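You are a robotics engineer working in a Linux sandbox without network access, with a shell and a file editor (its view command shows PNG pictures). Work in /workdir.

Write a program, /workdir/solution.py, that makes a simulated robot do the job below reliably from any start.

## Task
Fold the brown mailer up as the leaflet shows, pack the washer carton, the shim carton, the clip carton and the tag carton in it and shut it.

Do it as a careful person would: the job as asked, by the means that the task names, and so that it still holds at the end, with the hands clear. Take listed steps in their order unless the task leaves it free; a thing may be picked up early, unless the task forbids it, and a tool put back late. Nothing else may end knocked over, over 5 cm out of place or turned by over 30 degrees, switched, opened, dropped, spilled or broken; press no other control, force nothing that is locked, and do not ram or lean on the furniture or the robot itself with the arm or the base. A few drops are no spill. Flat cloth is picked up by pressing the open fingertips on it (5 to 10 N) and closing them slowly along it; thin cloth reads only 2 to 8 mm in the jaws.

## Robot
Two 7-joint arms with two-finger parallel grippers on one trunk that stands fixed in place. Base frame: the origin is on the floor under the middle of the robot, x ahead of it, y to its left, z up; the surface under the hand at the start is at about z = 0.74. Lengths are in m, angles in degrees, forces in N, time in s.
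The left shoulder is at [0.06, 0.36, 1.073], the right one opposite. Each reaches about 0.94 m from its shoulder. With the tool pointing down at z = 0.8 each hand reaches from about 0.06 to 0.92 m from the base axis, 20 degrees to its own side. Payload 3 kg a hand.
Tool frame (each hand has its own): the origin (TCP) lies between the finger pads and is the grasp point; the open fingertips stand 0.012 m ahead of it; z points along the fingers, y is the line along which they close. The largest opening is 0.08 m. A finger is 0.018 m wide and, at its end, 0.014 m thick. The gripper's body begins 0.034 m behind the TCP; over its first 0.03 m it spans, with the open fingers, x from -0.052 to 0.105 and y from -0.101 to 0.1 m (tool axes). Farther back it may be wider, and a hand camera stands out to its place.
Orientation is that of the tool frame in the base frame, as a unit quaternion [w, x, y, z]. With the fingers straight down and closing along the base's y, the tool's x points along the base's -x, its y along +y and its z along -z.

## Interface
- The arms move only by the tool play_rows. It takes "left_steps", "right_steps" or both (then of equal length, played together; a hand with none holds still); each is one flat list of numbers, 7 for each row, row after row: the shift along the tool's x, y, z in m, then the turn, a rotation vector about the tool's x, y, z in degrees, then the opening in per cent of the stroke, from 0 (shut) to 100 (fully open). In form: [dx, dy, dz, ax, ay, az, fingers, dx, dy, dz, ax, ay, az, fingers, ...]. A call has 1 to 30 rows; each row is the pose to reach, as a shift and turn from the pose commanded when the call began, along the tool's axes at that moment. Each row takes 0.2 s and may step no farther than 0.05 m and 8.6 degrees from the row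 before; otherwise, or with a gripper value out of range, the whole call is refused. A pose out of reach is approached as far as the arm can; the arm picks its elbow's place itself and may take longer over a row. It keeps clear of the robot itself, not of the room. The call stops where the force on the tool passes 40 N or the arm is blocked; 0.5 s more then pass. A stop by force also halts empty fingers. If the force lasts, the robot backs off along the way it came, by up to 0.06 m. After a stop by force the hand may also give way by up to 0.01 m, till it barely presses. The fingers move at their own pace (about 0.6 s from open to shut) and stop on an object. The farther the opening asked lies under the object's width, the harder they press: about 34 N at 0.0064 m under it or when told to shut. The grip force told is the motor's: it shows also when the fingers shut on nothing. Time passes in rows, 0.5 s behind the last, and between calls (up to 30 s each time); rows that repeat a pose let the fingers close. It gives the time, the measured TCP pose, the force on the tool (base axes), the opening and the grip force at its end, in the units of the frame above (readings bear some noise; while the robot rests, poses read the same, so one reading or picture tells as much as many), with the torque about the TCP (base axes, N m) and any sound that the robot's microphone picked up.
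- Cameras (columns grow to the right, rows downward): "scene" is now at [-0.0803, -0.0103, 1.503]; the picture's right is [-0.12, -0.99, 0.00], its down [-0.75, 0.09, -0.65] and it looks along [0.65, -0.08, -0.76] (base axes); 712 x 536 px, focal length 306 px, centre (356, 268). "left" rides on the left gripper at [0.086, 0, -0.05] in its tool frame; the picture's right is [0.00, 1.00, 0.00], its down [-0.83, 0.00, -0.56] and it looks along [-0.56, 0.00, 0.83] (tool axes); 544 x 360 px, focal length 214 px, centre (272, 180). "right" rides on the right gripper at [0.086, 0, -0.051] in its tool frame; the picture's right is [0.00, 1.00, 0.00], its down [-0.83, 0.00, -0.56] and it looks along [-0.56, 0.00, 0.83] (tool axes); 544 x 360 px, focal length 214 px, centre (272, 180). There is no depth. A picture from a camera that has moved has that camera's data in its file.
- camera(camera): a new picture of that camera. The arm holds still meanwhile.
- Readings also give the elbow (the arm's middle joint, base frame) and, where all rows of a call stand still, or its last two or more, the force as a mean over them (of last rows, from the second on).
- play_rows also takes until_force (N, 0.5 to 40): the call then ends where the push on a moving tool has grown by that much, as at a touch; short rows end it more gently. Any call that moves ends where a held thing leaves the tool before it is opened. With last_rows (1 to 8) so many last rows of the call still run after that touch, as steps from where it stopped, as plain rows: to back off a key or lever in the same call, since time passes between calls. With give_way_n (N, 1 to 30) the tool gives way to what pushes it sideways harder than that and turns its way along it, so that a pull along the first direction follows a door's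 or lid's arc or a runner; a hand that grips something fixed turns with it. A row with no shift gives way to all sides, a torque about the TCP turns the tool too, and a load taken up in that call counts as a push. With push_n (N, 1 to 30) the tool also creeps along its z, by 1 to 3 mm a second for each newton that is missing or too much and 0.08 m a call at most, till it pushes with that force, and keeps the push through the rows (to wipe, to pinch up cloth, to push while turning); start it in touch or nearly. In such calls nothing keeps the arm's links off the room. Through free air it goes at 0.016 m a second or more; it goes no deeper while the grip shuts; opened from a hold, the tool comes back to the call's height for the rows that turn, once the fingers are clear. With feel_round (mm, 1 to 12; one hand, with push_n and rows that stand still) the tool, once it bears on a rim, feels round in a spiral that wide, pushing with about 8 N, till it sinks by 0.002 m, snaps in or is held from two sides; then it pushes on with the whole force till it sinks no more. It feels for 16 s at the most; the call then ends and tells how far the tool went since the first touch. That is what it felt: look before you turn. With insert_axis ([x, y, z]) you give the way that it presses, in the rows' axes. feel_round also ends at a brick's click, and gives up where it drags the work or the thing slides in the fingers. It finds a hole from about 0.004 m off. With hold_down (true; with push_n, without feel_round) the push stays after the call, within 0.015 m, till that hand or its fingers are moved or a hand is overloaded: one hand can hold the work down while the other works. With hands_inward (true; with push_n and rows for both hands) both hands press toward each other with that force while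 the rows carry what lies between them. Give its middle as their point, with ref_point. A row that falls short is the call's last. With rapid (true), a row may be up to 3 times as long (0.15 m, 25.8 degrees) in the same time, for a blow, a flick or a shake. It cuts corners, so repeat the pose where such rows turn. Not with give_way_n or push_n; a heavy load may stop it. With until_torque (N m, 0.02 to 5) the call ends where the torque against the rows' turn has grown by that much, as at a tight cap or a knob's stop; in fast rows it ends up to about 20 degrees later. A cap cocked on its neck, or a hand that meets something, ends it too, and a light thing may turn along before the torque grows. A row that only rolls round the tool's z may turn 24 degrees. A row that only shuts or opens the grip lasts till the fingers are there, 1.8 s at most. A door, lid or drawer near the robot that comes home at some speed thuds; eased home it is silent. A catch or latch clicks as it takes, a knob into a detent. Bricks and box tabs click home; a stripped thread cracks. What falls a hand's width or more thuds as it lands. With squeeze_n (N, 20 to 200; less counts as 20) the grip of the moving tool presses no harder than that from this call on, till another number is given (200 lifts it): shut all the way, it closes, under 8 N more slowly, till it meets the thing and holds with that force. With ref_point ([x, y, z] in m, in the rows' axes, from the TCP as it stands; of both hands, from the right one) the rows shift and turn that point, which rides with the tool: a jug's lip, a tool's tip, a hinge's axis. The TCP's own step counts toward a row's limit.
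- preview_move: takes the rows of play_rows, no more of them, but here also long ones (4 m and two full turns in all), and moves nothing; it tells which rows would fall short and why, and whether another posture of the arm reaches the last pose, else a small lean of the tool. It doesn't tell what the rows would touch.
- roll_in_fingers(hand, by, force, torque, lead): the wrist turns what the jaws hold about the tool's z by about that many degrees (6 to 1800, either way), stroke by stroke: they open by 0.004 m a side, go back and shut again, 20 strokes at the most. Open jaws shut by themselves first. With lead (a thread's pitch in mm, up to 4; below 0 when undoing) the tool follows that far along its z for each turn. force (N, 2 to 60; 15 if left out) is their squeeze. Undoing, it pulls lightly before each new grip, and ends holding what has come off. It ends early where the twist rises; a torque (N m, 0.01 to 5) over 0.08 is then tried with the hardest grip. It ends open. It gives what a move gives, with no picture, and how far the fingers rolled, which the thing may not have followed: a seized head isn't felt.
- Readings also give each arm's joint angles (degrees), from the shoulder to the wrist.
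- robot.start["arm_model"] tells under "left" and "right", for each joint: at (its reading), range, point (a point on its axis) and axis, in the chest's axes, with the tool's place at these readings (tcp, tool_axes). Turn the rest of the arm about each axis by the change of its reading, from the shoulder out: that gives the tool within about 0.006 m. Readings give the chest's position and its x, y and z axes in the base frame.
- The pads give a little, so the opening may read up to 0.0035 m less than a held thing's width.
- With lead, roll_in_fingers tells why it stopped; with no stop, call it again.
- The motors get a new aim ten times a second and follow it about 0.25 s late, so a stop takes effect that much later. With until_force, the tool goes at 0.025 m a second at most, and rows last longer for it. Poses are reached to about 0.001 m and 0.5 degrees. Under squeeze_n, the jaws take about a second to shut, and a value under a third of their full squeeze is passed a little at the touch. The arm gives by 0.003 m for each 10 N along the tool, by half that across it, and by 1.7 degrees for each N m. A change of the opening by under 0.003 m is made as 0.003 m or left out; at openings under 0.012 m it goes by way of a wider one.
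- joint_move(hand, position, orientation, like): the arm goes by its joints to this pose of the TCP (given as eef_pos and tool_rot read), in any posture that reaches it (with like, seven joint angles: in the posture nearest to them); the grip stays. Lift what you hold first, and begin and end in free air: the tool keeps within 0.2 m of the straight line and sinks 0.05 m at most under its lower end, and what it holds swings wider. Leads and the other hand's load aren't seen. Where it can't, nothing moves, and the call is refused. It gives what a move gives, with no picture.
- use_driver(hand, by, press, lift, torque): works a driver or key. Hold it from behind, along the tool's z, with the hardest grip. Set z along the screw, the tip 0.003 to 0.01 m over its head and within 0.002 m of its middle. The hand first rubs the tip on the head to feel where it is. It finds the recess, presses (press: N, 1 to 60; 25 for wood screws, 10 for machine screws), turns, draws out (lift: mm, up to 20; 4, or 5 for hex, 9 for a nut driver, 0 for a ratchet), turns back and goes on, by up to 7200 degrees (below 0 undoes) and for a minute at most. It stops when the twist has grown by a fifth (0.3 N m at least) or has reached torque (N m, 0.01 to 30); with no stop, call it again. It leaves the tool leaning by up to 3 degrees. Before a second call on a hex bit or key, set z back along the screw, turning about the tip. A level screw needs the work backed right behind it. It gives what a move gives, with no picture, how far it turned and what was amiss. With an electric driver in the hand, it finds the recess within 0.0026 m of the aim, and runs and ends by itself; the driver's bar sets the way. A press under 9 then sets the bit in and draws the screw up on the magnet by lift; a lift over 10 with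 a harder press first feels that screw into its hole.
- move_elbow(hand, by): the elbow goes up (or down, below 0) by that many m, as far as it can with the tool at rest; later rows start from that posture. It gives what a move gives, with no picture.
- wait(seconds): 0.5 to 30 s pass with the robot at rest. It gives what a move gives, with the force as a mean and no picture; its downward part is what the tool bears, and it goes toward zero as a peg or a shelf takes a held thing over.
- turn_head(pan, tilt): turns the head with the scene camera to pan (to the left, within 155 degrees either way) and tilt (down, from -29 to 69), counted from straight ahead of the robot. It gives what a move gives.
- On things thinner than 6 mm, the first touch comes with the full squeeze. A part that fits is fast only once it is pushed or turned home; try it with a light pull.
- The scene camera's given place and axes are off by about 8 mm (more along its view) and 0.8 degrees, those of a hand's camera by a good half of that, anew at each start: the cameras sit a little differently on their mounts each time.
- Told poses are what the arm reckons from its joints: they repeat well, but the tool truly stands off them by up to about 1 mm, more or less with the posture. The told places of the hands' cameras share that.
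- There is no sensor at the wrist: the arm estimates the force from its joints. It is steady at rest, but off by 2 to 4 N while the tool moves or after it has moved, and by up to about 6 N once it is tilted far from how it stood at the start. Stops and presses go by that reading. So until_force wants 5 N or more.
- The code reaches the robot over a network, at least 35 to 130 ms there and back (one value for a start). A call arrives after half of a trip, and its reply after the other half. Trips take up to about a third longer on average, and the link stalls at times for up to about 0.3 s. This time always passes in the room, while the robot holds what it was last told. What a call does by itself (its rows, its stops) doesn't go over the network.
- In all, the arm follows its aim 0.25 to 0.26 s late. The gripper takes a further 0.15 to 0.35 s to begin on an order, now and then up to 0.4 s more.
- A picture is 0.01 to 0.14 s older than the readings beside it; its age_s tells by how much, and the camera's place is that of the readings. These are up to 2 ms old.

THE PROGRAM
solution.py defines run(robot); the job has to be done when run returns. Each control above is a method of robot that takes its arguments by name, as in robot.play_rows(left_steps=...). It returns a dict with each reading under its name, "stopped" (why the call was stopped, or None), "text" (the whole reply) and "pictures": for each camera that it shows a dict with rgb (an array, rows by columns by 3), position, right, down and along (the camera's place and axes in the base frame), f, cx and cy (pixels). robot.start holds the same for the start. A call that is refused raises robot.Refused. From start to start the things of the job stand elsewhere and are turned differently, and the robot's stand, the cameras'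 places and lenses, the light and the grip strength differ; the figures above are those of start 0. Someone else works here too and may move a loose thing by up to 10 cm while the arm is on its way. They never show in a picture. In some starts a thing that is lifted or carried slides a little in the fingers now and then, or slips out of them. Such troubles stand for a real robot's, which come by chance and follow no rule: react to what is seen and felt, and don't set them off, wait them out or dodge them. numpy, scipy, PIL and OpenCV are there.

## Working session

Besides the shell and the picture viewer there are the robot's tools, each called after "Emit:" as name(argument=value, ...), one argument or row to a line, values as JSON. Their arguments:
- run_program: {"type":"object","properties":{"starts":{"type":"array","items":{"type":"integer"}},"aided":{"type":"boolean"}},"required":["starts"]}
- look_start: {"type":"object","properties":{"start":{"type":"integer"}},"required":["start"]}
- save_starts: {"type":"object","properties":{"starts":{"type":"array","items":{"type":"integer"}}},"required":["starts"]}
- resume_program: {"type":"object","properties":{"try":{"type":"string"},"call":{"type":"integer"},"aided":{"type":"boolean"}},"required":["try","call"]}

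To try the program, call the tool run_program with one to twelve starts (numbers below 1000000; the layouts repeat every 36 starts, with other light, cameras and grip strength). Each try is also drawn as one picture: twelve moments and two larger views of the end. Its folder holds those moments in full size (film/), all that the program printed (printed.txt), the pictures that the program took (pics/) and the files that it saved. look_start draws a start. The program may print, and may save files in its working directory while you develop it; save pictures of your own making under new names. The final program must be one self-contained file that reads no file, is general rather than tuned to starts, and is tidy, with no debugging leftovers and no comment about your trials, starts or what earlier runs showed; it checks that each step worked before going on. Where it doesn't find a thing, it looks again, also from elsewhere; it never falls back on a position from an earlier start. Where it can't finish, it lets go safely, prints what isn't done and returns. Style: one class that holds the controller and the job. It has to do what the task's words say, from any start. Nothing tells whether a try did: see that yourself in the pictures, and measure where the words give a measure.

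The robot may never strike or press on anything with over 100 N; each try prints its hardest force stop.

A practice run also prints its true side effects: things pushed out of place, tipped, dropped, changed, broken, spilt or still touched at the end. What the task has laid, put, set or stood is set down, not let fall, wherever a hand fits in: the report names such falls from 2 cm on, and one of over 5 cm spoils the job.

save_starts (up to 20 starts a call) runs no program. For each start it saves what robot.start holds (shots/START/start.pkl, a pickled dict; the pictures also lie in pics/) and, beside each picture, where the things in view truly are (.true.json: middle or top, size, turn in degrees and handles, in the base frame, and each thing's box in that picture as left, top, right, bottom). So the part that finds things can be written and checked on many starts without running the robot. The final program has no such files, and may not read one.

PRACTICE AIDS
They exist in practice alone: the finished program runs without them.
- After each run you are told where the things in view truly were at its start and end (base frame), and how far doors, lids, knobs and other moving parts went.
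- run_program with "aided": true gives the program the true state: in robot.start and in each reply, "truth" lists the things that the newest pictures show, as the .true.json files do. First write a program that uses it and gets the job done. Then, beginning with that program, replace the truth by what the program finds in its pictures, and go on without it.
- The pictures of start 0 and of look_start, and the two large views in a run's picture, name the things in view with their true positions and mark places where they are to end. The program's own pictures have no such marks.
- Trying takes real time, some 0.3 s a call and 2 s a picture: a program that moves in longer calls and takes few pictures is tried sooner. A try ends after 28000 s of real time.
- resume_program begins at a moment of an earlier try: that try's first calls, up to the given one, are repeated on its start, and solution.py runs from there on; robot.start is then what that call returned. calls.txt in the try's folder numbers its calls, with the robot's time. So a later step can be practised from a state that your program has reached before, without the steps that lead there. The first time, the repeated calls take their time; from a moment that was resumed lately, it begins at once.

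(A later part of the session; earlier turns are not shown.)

```bash
cd /workdir && ls && wc -l src/*.py && cat mk.sh lg.sh
```

```text
dump.py
e1.py
e10.py
e11.py
e12.py
e13.py
e14.py
e15.py
e16.py
e17.py
e18.py
e19.py
e2.py
e20.py
e21.py
e22.py
e23.py
e24.py
e25.py
e26.py
e27.py
e28.py
e29.py
e3.py
e30.py
e31.py
e32.py
e4.py
e5.py
e6.py
e7.py
e8.py
e9.py
ed.py
ex.txt
kin.py
lay.png
lay.py
lg.sh
lib0.py
lint.py
m1.png
m2.png
mk.sh
mont.py
off.py
pics
res.py
runs
shots
solution.py
src
src_054
st1.py
st2.py
st3.py
start0
t1.py
t10.py
t11.py
t12.py
t13.py
t14.py
t2.py
t3.py
t4.py
t5.py
t6.py
t7.py
t8.py
t9.py
vis.py
  116 src/a_head.py
  209 src/b_model.py
  150 src/c_motion.py
  122 src/d_vision.py
  132 src/e_survey.py
  239 src/f_fold.py
  166 src/g_pack.py
  124 src/h_shut.py
  188 src/i_job.py
   17 src/x1.py
    1 src/x2.py
   25 src/x3.py
   96 src/z_dev.py
 1585 total
cd /workdir/src; cat [a-w]_*.py z_dev.py $1.py > ../solution.py; python3 -c "import ast;ast.parse(open('/workdir/solution.py').read())"
# lg.sh [width] [n runs]
for D in $(ls -d /workdir/runs/* | tail -${2:-1}); do echo "== $(basename $D) $(tail -1 $D/calls.txt)"; cat $D/log.txt 2>/dev/null | cut -c1-${1:-220}; done
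# notes
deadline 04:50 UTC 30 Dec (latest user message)
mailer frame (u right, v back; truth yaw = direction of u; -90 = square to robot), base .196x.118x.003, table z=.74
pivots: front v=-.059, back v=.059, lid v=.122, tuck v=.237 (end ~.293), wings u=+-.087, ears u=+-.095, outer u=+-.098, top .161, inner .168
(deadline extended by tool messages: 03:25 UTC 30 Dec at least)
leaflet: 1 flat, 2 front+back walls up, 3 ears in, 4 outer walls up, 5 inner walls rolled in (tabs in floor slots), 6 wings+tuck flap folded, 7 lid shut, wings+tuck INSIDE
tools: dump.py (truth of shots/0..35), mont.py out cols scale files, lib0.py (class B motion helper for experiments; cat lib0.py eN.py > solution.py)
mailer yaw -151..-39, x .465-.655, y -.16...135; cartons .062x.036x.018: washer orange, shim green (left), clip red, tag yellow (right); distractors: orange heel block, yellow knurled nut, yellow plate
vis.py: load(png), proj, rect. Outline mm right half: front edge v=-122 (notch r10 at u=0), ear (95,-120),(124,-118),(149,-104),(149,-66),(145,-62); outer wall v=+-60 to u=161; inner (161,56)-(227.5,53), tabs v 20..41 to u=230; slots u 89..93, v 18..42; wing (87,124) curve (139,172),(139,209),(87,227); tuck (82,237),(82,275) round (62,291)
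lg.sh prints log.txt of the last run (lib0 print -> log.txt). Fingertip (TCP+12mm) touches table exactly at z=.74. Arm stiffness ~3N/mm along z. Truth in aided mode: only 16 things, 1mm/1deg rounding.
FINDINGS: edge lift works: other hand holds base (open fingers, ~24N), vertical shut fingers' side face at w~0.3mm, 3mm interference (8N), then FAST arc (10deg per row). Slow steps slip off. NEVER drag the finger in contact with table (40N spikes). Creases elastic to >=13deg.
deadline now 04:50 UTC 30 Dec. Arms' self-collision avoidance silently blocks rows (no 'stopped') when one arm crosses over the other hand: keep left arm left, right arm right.
```

```bash
cd /workdir/src && cat a_head.py b_model.py
```

```text
"""Folds a roll-end mailer from its flat blank, packs four cartons in it and shuts it.

Lengths are in mm and angles in degrees. The mailer's frame has its origin on the table under
the middle of the floor panel, u to the right, v toward the lid and w up. A side is +1 for the
right hand and the right half of the mailer, -1 for the left.
"""
from collections import namedtuple
from contextlib import suppress
from itertools import product

import cv2
import numpy as np
from scipy.optimize import least_squares, minimize
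from scipy.spatial.transform import Rotation

Pose = namedtuple("Pose", "p R gap")
Panel = namedtuple("Panel", "parent pivot axis corners outward")
View = namedtuple("View", "camera eye axes focal centre tones")
Carton = namedtuple("Carton", "p yaw size")
Grip = namedtuple("Grip", "side heading offset tilt width")

LEFT, RIGHT = -1, 1
HAND = {LEFT: "left", RIGHT: "right"}
X, Y, Z = np.eye(3)
TABLE = 740.0
STROKE = 80.0
TIP = np.array([0.0, 0.0, 12.0])
TCP = np.zeros(3)
SHOULDER = np.array([60.0, 360.0, 1073.0])
REACH = 765.0
LENS = np.array([86.0, 0.0, -50.0])

# How far off a hand camera's and the head camera's mount may be: three shifts, three turns.
CAMERAS = ("scene", "left", "right")
MOUNT_SPREAD = ([4, 4, 8, 0.5, 0.5, 0.5], [8, 8, 20, 0.8, 0.8, 0.8])

# Tones are log(red / blue) and log(green^2 / (red blue)), counted from those of the card.
BLUE = -0.69
WHITE = (-0.35, -0.08)
EDGE_WEIGHTS = np.array([4.0, 2.0, 6.0])
# A carton's colour: the span of directions from white in those two tones, and the least distance.
HUES = {"washer": (-14, 8, 0.55), "shim": (70, 130, 0.3), "clip": (-62, -20, 0.35), "tag": (23, 55, 0.55)}

# The table's map: rows run ahead, columns to the left.
CELL = 4.0
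MAP = np.stack(np.meshgrid(np.arange(200, 1040, CELL), np.arange(-760, 760, CELL), [TABLE], indexing="ij"), -1)[:, :, 0]

# The mailer: half the card's thickness, half the floor's depth, wall height, lid length.
SKIN, FLOOR, WALL, LID = 1.5, 59.0, 63.0, 115.0
SLOTS = ((-34.5, 12), (-34.5, -30), (34.5, 12), (34.5, -30))
STANCES = np.array([[62.0, 36.0, 18.0], [62.0, 18.0, 36.0]])

# Joint angles that choose the arm's posture for each kind of work; both arms read alike.
POSTURE = {
    "rest": [-3, -22, 5, 152, 2, 48, 2],
    "down": [25, 15, 4, 125, 0, 45, 28],
    "across": [35, 20, 4, 125, 0, 40, -52],
    "fork": [45, 28, 5, 142, -118, 42, 75],
    "flank": [2, 25, 2, 125, 85, 70, 22],
    "flap": [5, 32, 2, 115, 80, 68, 45],
    "wall": [35, 17, 6, 149, -6, 15, -43],
    "clamp": [23, 19, 4, 140, 88, 34, -145],
}


class Setback(Exception):
    """A step did not go as planned."""


def unit(vector):
    return np.asarray(vector, float) / np.linalg.norm(vector)


def cos_sin(angle):
    return np.cos(np.radians(angle)), np.sin(np.radians(angle))


def ray(angle):
    """The direction in the mailer's v-w plane that is raised from +v by this angle."""
    return np.array([0.0, *cos_sin(angle)])


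def turn(axis, angle):
    return Rotation.from_rotvec(np.radians(angle) * np.asarray(axis, float)).as_matrix()


def wrap(angle, period=360.0):
    return (angle + period / 2) % period - period / 2


def frame(z, x):
    """The tool axes with this z and with x as near to the given one as can be."""
    z = unit(z)
    x = unit(x - z * np.dot(x, z))
    return np.column_stack([x, np.cross(z, x), z])


def inward(side, tilt):
    """The direction that points down and, by the tilt, toward the mailer's middle from a side."""
    c, s = cos_sin(tilt)
    return np.array([-side * s, 0.0, -c])


def span(side, points):
    """The level distance of points from an arm's shoulder."""
    return np.linalg.norm((points - SHOULDER * (1, -side, 1))[..., :2], axis=-1)


def shifted(pose, by=TCP, gap=None):
    return Pose(pose.p + by, pose.R, pose.gap if gap is None else gap)


def on_lid(lean, u, along, inside=0.0):
    """A point given along and under the lid of the erected box, the lid at this angle from +v."""
    return np.array([u, FLOOR, WALL + SKIN]) + along * ray(lean) + inside * ray(lean + 90)

def part(name, side):
    return name + ("+" if side > 0 else "-")


def die_line():
    """The panels of the blank: each with its parent, its crease and its convex outline."""
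    def whole(*half):
        return [*half, *((-u, v) for u, v in reversed(half))]

    cuts = {
        "floor": (None, (0, 0), Y, whole((98, -59), (98, 59))),
        "front": ("floor", (0, -59), -Y, whole((95, -122), (95, -59))),
        "back": ("floor", (0, 59), Y, whole((95, 59), (95, 122))),
        "lid": ("back", (0, 122), Y, whole((87, 122), (87, 237))),
        "tuck": ("lid", (0, 237), Y, whole((82, 237), (82, 272), (79, 281), (72, 288), (62, 291.5))),
    }
    ear = [(95, 62), (148.5, 62), (148.5, 103), (123, 117.5), (95, 119.5)]
    wing = [(87, 123), (97, 125.5), (107, 131), (118, 141), (130, 155.5), (139.5, 171.5), (139.5, 209.5), (87, 228)]
    tab = [(227.5, 19), (231, 22), (231, 39), (227.5, 42)]
    for side in HAND:
        for name, parent, crease, outline in (
                ("front ear", "front", 95, [(u, -v) for u, v in ear]),
                ("back ear", "back", 95, ear),
                ("wing", "lid", 87, wing),
                ("side", "floor", 98, [(98, -60), (161, -60), (161, 60), (98, 60)]),
                ("rim", part("side", side), 161, [(161, -56), (168, -56), (168, 56), (161, 56)]),
                ("lining", part("rim", side), 168, [(168, -56), (227.5, -53), (227.5, 53), (168, 56)]),
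                ("front tab", part("lining", side), 227.5, [(u, -v) for u, v in tab]),
                ("back tab", part("lining", side), 227.5, tab)):
            cuts[part(name, side)] = (parent, (side * crease, 0), side * X, [(side * u, v) for u, v in outline])
    panels = {}
    for name, (parent, crease, reach, outline) in cuts.items():
        corners = np.column_stack([outline, np.full(len(outline), SKIN)])
        runs = np.roll(corners, -1, axis=0) - corners
        outward = np.cross(runs, Z) / np.linalg.norm(runs, axis=1, keepdims=True)
        outward *= np.sign(outward[0] @ (corners[0] - corners.mean(axis=0)))
        panels[name] = Panel(parent, np.array([*crease, SKIN]), np.cross(reach, Z), corners, outward)
    return panels


PANELS = die_line()
FLAT = dict.fromkeys(PANELS, 0.0)


def lineage(name):
    """A panel and those that it hangs on, down to the floor."""
    return [name, *lineage(PANELS[name].parent)] if name else []


def placings(fold):
    """Turn and shift of each panel, from the flat blank to the mailer with these crease angles."""
    placed = {}
    for name, panel in PANELS.items():
        R, t = placed.get(panel.parent, (np.eye(3), np.zeros(3)))
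        spin = turn(panel.axis, fold[name])
        placed[name] = R @ spin, t + R @ (panel.pivot - spin @ panel.pivot)
    return placed


def rim_points(name, pitch=5.0):
    """Points round a panel on both of its faces, with the normals of the cut and of the face there."""
    panel, found = PANELS[name], []
    for a, b, outward in zip(panel.corners, np.roll(panel.corners, -1, axis=0), panel.outward):
        count = int(np.linalg.norm(b - a) / pitch)
        found += [(a + (i + 1) / (count + 1) * (b - a) + SKIN * face, outward, face)
                  for i in range(count) for face in (Z, -Z)]
    return np.array(found).transpose(1, 0, 2)


RIMS = {name: rim_points(name) for name in PANELS}


def first_card(eye, points, placed, skip=None):
    """How far along the way from the eye to each point the first panel lies (1 is at the point)."""
    first = np.full(len(points), np.inf)
    for name, panel in PANELS.items():
        if name == skip:
            continue
        R, t = placed[name]
        start, ways = (eye - t) @ R, (points - eye) @ R
        share = (SKIN - start[2]) / np.where(np.abs(ways[:, 2]) < 1e-9, 1e-9, ways[:, 2])
        beyond = (start + share[:, None] * ways) @ panel.outward.T - np.sum(panel.corners * panel.outward, axis=1)
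        first = np.where((share > 0) & (beyond.max(axis=1) < 1), np.minimum(first, share), first)
    return first


def contour(name, eye, placed):
    """The points of a panel's rim that bound it as seen from the eye, and the way out of it at each."""
    R, t = placed[name]
    points, cuts, faces = RIMS[name]
    sight = points - (eye - t) @ R
    bounding = np.sum(sight * cuts, axis=1) * np.sum(sight * faces, axis=1) < 0
    out = np.cross(sight, np.cross(cuts, faces))
    out *= (np.sign(np.sum(out * (cuts + faces), axis=1)) / np.linalg.norm(out, axis=1))[:, None]
    return points[bounding] @ R.T + t, out[bounding] @ R.T


def silhouette(eye, fold, panels):
    """The points where the mailer's outline stands against its background, and the way out at each."""
    placed = placings(fold)
    points, out = map(np.concatenate, zip(*(contour(name, eye, placed) for name in panels)))
    clear = np.isinf(first_card(eye, points + 2.5 * out, placed))
    clear &= np.isinf(first_card(eye, points + 6 * out, placed))
    return points[clear], out[clear]


def visible_contour(eye, placed, panels):
    """The points of these panels' rims that the eye sees and that no other panel continues."""
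    found = []
    for name in panels:
        points, out = contour(name, eye, placed)
        seen = (first_card(eye, points, placed, name) > 1) & (first_card(eye, points + 3 * out, placed, name) > 1.03)
        found.append((points[seen], out[seen]))
    return map(np.concatenate, zip(*found))


def project(view, points):
    local = (points - view.eye) @ view.axes
    return view.centre + view.focal * local[..., :2] / np.maximum(local[..., 2:], 1.0)


def cast(view, pixels, height):
    """Where the rays of these pixels meet a level plane."""
    rays = np.concatenate([(pixels - view.centre) / view.focal, np.ones_like(pixels[..., :1])], -1) @ view.axes.T
    return view.eye + rays * (height - view.eye[2]) / np.minimum(rays[..., 2:], -1e-3)


def sample(image, pixels):
    """The image's values at a two-dimensional array of pixel positions; NaN outside it."""
    pixels = np.clip(pixels, -50, 5000).astype(np.float32)
    return cv2.remap(image, pixels[..., 0], pixels[..., 1], cv2.INTER_LINEAR,
                     borderMode=cv2.BORDER_CONSTANT, borderValue=(np.nan,) * 4)


def remounted(view, error):
    """The view with its camera shifted and turned in its own axes."""
    return view._replace(eye=view.eye + view.axes @ error[:3], axes=view.axes @ turn(error[3:], 1))


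def cuboid(carton):
    """The eight corners of a carton; its place is the middle of its underside."""
    signs = np.array([(a, b, c) for a in (-0.5, 0.5) for b in (-0.5, 0.5) for c in (0, 1)])
    return carton.p + (signs * carton.size) @ turn(Z, carton.yaw).T


def coloured(tones, name):
    warmth, green = tones[..., 0] - WHITE[0], tones[..., 1] - WHITE[1]
    low, high, least = HUES[name]
    hue = np.degrees(np.arctan2(green, warmth))
    return (low < hue) & (hue < high) & (np.hypot(warmth, green) > least) & (tones[..., 2] > 3)


def blue(tones):
    return (np.abs(tones[..., 0] - BLUE) < 0.2) & (np.abs(tones[..., 1] + 0.07) < 0.2)


def pale(tones):
    near = np.linalg.norm(tones[..., :2] - WHITE, axis=2) < 0.17
    return cv2.morphologyEx(near.astype(np.uint8), cv2.MORPH_OPEN, np.ones((3, 3), np.uint8)) > 0


def blob_hulls(own, label):
    """The outline of each patch of a colour, once alone and once with the pale parts that it touches."""
    for mask in (own, own | label):
        count, blobs = cv2.connectedComponents(cv2.dilate(mask.astype(np.uint8), np.ones((5, 5), np.uint8)))
        for blob in np.flatnonzero(np.bincount(blobs[own], minlength=count) > 30):
            pixels = np.argwhere((blobs == blob) & mask)[:, None, ::-1] + 0.6 * np.array([X, -X, Y, -Y])[:, :2]
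            yield cv2.convexHull(pixels.reshape(-1, 2).astype(np.float32))


def fit_cuboid(view, hull, start):
    """Shifts and turns a carton till its picture covers the outline. Tells the overlap and the carton."""
    def placed(values):
        return start._replace(p=np.array([*values[:2], start.p[2]]), yaw=values[2])

    def mismatch(values):
        model = cv2.convexHull(project(view, cuboid(placed(values))).astype(np.float32))
        shared = cv2.intersectConvexConvex(hull, model)[0]
        return -shared / (cv2.contourArea(hull) + cv2.contourArea(model) - shared)

    first = min(((*start.p[:2], start.yaw + extra) for extra in range(0, 180, 30)), key=mismatch)
    simplex = first + np.vstack([np.zeros(3), np.diag([4, 4, 10])])
    fit = minimize(mismatch, first, method="Nelder-Mead", options={"initial_simplex": simplex, "xatol": 0.1})
    return -fit.fun, placed(fit.x)


def painted(shapes, margin=0.0):
    """The cells of the table's map that these convex shapes cover, widened by a margin."""
    covered = np.zeros(MAP.shape[:2], np.uint8)
    for shape in shapes:
        cells = (np.asarray(shape)[:, 1::-1] - MAP[0, 0, 1::-1]) / CELL
        cv2.fillConvexPoly(covered, cv2.convexHull(np.round(8 * cells).astype(np.int32)), 1, shift=3)
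    return cv2.distanceTransform(1 - covered, cv2.DIST_L2, 5) <= margin / CELL


def widened(cells, ahead, aside):
    kernel = np.ones((2 * int(ahead / CELL) + 1, 2 * int(aside / CELL) + 1), np.uint8)
    return cv2.dilate(cells.astype(np.uint8), kernel) > 0


def outlines(fold, origin, yaw):
    """The corners of every panel, for a mailer at this place."""
    return [origin + (PANELS[name].corners @ R.T + t) @ turn(Z, yaw).T for name, (R, t) in placings(fold).items()]


def shadow(view, points):
    """The spots of the table that these points hide in a view."""
    return cast(view, project(view, points), TABLE)
```

```bash
cd /workdir/src && cat c_motion.py d_vision.py
```

```text
class MailerJob:
    def __init__(self, robot):
        self.robot = robot
        self.reading = robot.start
        self.sounds = ""
        self.goal = {side: self.measured(side) for side in HAND}
        self.origin, self.yaw = np.array([600.0, 0.0, TABLE]), -90.0
        self.fold = dict(FLAT)
        self.hold = None
        self.edge = self.left = self.bench = self.free = None
        self.mount = {camera: np.zeros(6) for camera in CAMERAS}
        self.tint = {camera: np.array([0.43, 0.11, 0.0]) for camera in CAMERAS}
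        self.cartons = {}
        self.locked = []

    # ------------------------------------------------------------------ moving

    def measured(self, side):
        hand = HAND[side]
        w, x, y, z = self.reading[hand + "_tool_rot"]
        return Pose(1000 * np.array(self.reading[hand + "_eef_pos"]),
                    Rotation.from_quat([x, y, z, w]).as_matrix(),
                    min(STROKE, 1000 * self.reading[hand + "_gripper_width"]))

    def force(self, side):
        return np.array(self.reading[HAND[side] + "_wrist_force"])

    def call(self, control, **arguments):
        try:
            self.reading = getattr(self.robot, control)(**arguments)
        except self.robot.Refused as refusal:
            raise Setback(f"{control} was refused: {refusal}") from None
        self.sounds += str(self.reading.get("heard") or "")
        return self.reading

    def wait(self, seconds):
        self.call("wait", seconds=seconds)

    def adopt(self, sides):
        """After a stop the robot counts its rows from where the hands stand."""
        for side in sides:
            self.goal[side] = shifted(self.measured(side), gap=self.goal[side].gap)

    def rows(self, ways, step, twist):
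        """Cuts the hands' ways into rows that bring them to their way points together."""
        rows = []
        last = {side: self.goal[side] for side in ways}
        for i in range(max(map(len, ways.values()))):
            aim = {side: way[min(i, len(way) - 1)] for side, way in ways.items()}
            spin = {side: Rotation.from_matrix(last[side].R.T @ aim[side].R).as_rotvec(degrees=True)
                    for side in ways}
            need = max(max(np.linalg.norm(aim[side].p - last[side].p) / step,
                           np.linalg.norm(spin[side]) / twist) for side in ways)
            count = max(1, int(np.ceil(need - 1e-6)))
            for share in np.arange(1, count + 1) / count:
                rows.append({side: Pose(last[side].p + share * (aim[side].p - last[side].p),
                                        last[side].R @ turn(spin[side], share), aim[side].gap)
                             for side in ways})
            last = aim
        return rows

    def move(self, ways, step=30, twist=8, dwell=0, carrying=False, **options):
        """Moves each hand through its poses. Tells whether a touch (until_force) ended the move."""
        ways = {side: way if isinstance(way, list) else [way] for side, way in ways.items()}
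        rows = self.rows(ways, step, twist)
        rows += rows[-1:] * dwell
        while rows:
            batch, rows = rows[:30], rows[30:]
            steps = {}
            for side in ways:
                p, R, _ = self.goal[side]
                steps[HAND[side] + "_steps"] = [float(value) for row in batch for value in (
                    *R.T @ (row[side].p - p) / 1000,
                    *Rotation.from_matrix(R.T @ row[side].R).as_rotvec(degrees=True),
                    np.clip(100 * row[side].gap / STROKE, 0, 100))]
            reply = self.call("play_rows", **steps, **options)
            self.goal.update(batch[-1])
            why = str(reply["stopped"] or "")
            short = [key for key in reply if "out of reach" in key]
            if not why and not short:
                continue
            self.adopt(HAND if "limit" in why else ways)
            if "held thing" in why and not carrying:
                at = next(int(key.split()[3]) for key in reply if key.startswith("stopped in row"))
                rest = batch[at - 1:] + rows
                rows = self.rows({side: [row[side] for row in rest] for side in ways}, 50, 8.5)
            elif "until_force" in options and why and "limit" not in why:
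                return True
            else:
                raise Setback(why or f"{short[0]}: {reply[short[0]]}")
        return False

    def jaws(self, side, gap, **options):
        """Opens or shuts one hand where it stands and tells the opening reached."""
        self.move({side: shifted(self.goal[side], gap=gap)}, dwell=5, **options)
        return self.measured(side).gap

    def swing(self, side, pose, posture):
        """Takes a hand through free air to a pose, with the arm in the named posture."""
        x, y, z, w = Rotation.from_matrix(pose.R).as_quat()
        reply = self.call("joint_move", hand=HAND[side], position=[float(c) for c in pose.p / 1000],
                          orientation=[float(c) for c in (w, x, y, z)], like=POSTURE[posture])
        self.adopt([side])
        if reply["stopped"]:
            raise Setback(str(reply["stopped"]))

    def check_pinch(self, side, what, least=1.2, most=5.0):
        if not least < self.measured(side).gap < most:
            raise Setback(f"the {what} is not in the {HAND[side]} hand")

    def withdraw(self, side):
        """Lets go of whatever a hand is at and draws it out backward."""
        if self.goal[side].p[2] < TABLE + 270:
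            self.jaws(side, min(STROKE, max(self.measured(side).gap + 8, 20)), squeeze_n=200)
            with suppress(Setback):
                self.move({side: shifted(self.goal[side], self.goal[side].R @ (-80 * Z))}, step=12)

    def lift_clear(self, side, height=235.0):
        here = self.goal[side]
        if here.p[2] < TABLE + height - 5:
            self.move({side: shifted(here, (TABLE + height - here.p[2]) * Z)}, step=40)

    def rest(self, *sides):
        """Lifts the hands and parks them to the sides, out of the head camera's view."""
        for side in sides or HAND:
            here = self.goal[side]
            parked = Pose(np.array([380.0, -side * 400.0, TABLE + 310]), frame(-Z, -X), here.gap)
            if np.linalg.norm(here.p - parked.p) < 5:
                continue
            self.lift_clear(side)
            self.swing(side, parked, "rest")

    # ------------------------------------------------------------------ the mailer's frame

    @property
    def axes(self):
        return turn(Z, self.yaw)

    def local(self, point):
        return (point - self.origin) @ self.axes

    def world(self, uvw):
        return self.origin + np.asarray(uvw, float) @ self.axes.T

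    def at(self, uvw, z, x, gap, point=TIP):
        """The hand pose that puts a point of the tool at uvw, all given in the mailer's frame."""
        R = self.axes @ frame(z, x)
        return Pose(self.world(uvw) - R @ point, R, gap)

    # ------------------------------------------------------------------ seeing

    def look(self, camera):
        return self.view_of(camera, self.call("camera", camera=camera)["pictures"][camera])

    def view_of(self, camera, picture):
        """A picture as tones (warmth and greenness, counted from the card's, and brightness)."""
        smooth = cv2.GaussianBlur(picture["rgb"].astype(np.float32), (0, 0), 0.6)
        red, green, blue = np.log(smooth + 4).transpose(2, 0, 1)
        tones = np.dstack([red - blue, 2 * green - red - blue, green]) - self.tint[camera]
        view = View(camera, 1000 * np.array(picture["position"]),
                    np.column_stack([picture[axis] for axis in ("right", "down", "along")]), picture["f"],
                    np.array([picture["cx"], picture["cy"]]) - 0.5, tones.astype(np.float32))
        return remounted(view, self.mount[camera])

    def across(self, view, points, out, offsets):
        """Pixels and normals of outline points, and the tones on short lines across the outline there."""
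        pixels = project(view, self.world(points))
        normals = project(view, self.world(points + out)) - pixels
        normals /= np.linalg.norm(normals, axis=1, keepdims=True) + 1e-9
        return pixels, normals, sample(view.tones, pixels[:, None] + offsets[:, None] * normals[:, None])

    def outline_edges(self, view, reach, panels):
        """Pairs points of the mailer's outline with the nearest step from card to table in the view."""
        points, out = silhouette(self.local(view.eye), self.fold, panels)
        offsets = np.arange(-reach - 3, reach + 3.6, 0.5)
        pixels, normals, tones = self.across(view, points, out, offsets)
        warmth = tones[..., 0]
        level = np.lib.stride_tricks.sliding_window_view(warmth, 3, axis=1).mean(axis=2)
        inside, outside = level[:, :-11], level[:, 11:]
        middle = (np.minimum(inside, 0.1) + outside) / 2
        before, after = warmth[:, 6:-7] - middle, warmth[:, 7:-6] - middle
        step = (before > 0) & (after <= 0) & (inside > -0.22) & (np.abs(outside - BLUE) < 0.18)
        spot = np.where(step, offsets[6:-7] + 0.5 * before / np.maximum(before - after, 1e-6), np.inf)
        spot = spot[np.arange(len(spot)), np.abs(spot).argmin(axis=1)]
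        found = np.isfinite(spot)
        return points[found], normals[found], pixels[found] + spot[found, None] * normals[found]

    def fit_mailer(self, views, panels=tuple(PANELS), reaches=(14, 7, 3, 2), calibrate=False):
        """Fits the mailer's place to its outline in the views, and if asked the cameras' mounts too.

        Tells how many points of the outline then agree with each view.
        """
        cameras = sorted({view.camera for view in views}) if calibrate else []
        spread = np.array([MOUNT_SPREAD[camera == "scene"] for camera in cameras]).ravel()
        guess = np.array([*self.origin[:2], self.yaw, *np.zeros(len(spread))])

        def seen(values):
            errors = dict(zip(cameras, values[3:].reshape(-1, 6)))
            return [remounted(view, errors[view.camera]) for view in views] if calibrate else views

        def misses(values):
            origin, axes = np.array([*values[:2], TABLE]), turn(Z, values[2])
            return [np.sum((project(view, points @ axes.T + origin) - targets) * normals, axis=1)
                    for view, (points, normals, targets) in zip(seen(values), pairs)]

        for reach in reaches:
            pairs = [self.outline_edges(view, reach, panels) for view in seen(guess)]
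            last = guess[:3]
            guess = least_squares(
                lambda values: np.concatenate([*misses(values), values[3:] / spread, (values[:3] - last) / 10]),
                guess, loss="cauchy", f_scale=reach / 3).x
            self.origin, self.yaw = np.array([*guess[:2], TABLE]), guess[2]
        for camera, error in zip(cameras, guess[3:].reshape(-1, 6)):
            self.mount[camera] = self.mount[camera] + error
        return [int(np.sum(np.abs(miss) < 1.2)) for miss in misses(guess)]

    def locate(self, views):
        """Measures the mailer's place by the panels whose angles are sure. Tells how far it was off."""
        origin, yaw = self.origin, self.yaw
        sure = {name for name, (R, _) in placings(self.fold).items() if R[2, 2] > 0.9999 or name in self.locked}
        agreeing = sum(self.fit_mailer(views, sure, reaches=(10, 5, 3, 2)))
        inside = np.concatenate([self.across(view, *silhouette(self.local(view.eye), self.fold, sure),
                                             np.array([-4.0]))[2][:, 0] for view in views])
        self.bare = np.sum(blue(inside)), agreeing
        if agreeing < 35 or np.sum(blue(inside)) > agreeing / 5:
            self.origin, self.yaw = origin, yaw
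            raise Setback("the mailer is not where it should be")
        if self.hold:
            self.check_pinch(self.hold[0], "front wall")
            u, v, w = self.local(self.measured(self.hold[0]).p)
            self.hold = (self.hold[0], u, np.hypot(v + FLOOR, w - SKIN) - 0.3)
        return np.linalg.norm(self.origin - origin) + 2 * abs(wrap(self.yaw - yaw))

    def confirm_place(self, views, within):
        """Checks by a coarser look that the mailer still lies where it was measured."""
        measured = self.origin, self.yaw
        if self.locate(views) > within:
            raise Setback("the mailer has been moved")
        self.origin, self.yaw = measured

    def inspect(self, side):
        """Looks down at the mailer from one side."""
        self.lift_clear(side, 130)
        self.swing(side, self.flank(side, 225, 30, 170, self.goal[side].gap), "flank")
        return self.look(HAND[side])

    def size_up(self, *sides):
        """Measures the mailer's place from these sides, or else from both and from the head. Gives the views."""
        views = [self.inspect(side) for side in sides or HAND]
        if not sides:
            views.append(self.look("scene"))
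        self.locate(views)
        return views

    def edge_evidence(self, views, fold, panels):
        """How well the rims of these panels, creased so, lie on edges in the views with card inside them."""
        placed, total = placings(fold), 0.0
        for view in views:
            points, out = visible_contour(self.local(view.eye), placed, panels)
            if len(points):
                tones = self.across(view, points, out, np.arange(-3.0, 3.1))[2]
                steps = np.linalg.norm((tones[:, 2:] - tones[:, :-2]) * EDGE_WEIGHTS, axis=2)
                total += np.nansum(np.minimum(steps, 1)[:, 1:4] @ (0.25, 0.5, 0.25) - 0.45 - (tones[:, 0, 0] < -0.3))
        return total

    def read_folds(self, views, choices):
        """Measures creases together, each from a choice of angles. Tells the angle of the first."""
        moved = [name for name in PANELS if choices.keys() & lineage(name)]
        folds = ({**self.fold, **dict(zip(choices, angles))} for angles in product(*choices.values()))
        self.fold = max(folds, key=lambda fold: self.edge_evidence(views, fold, moved))
        return self.fold[next(iter(choices))]
```

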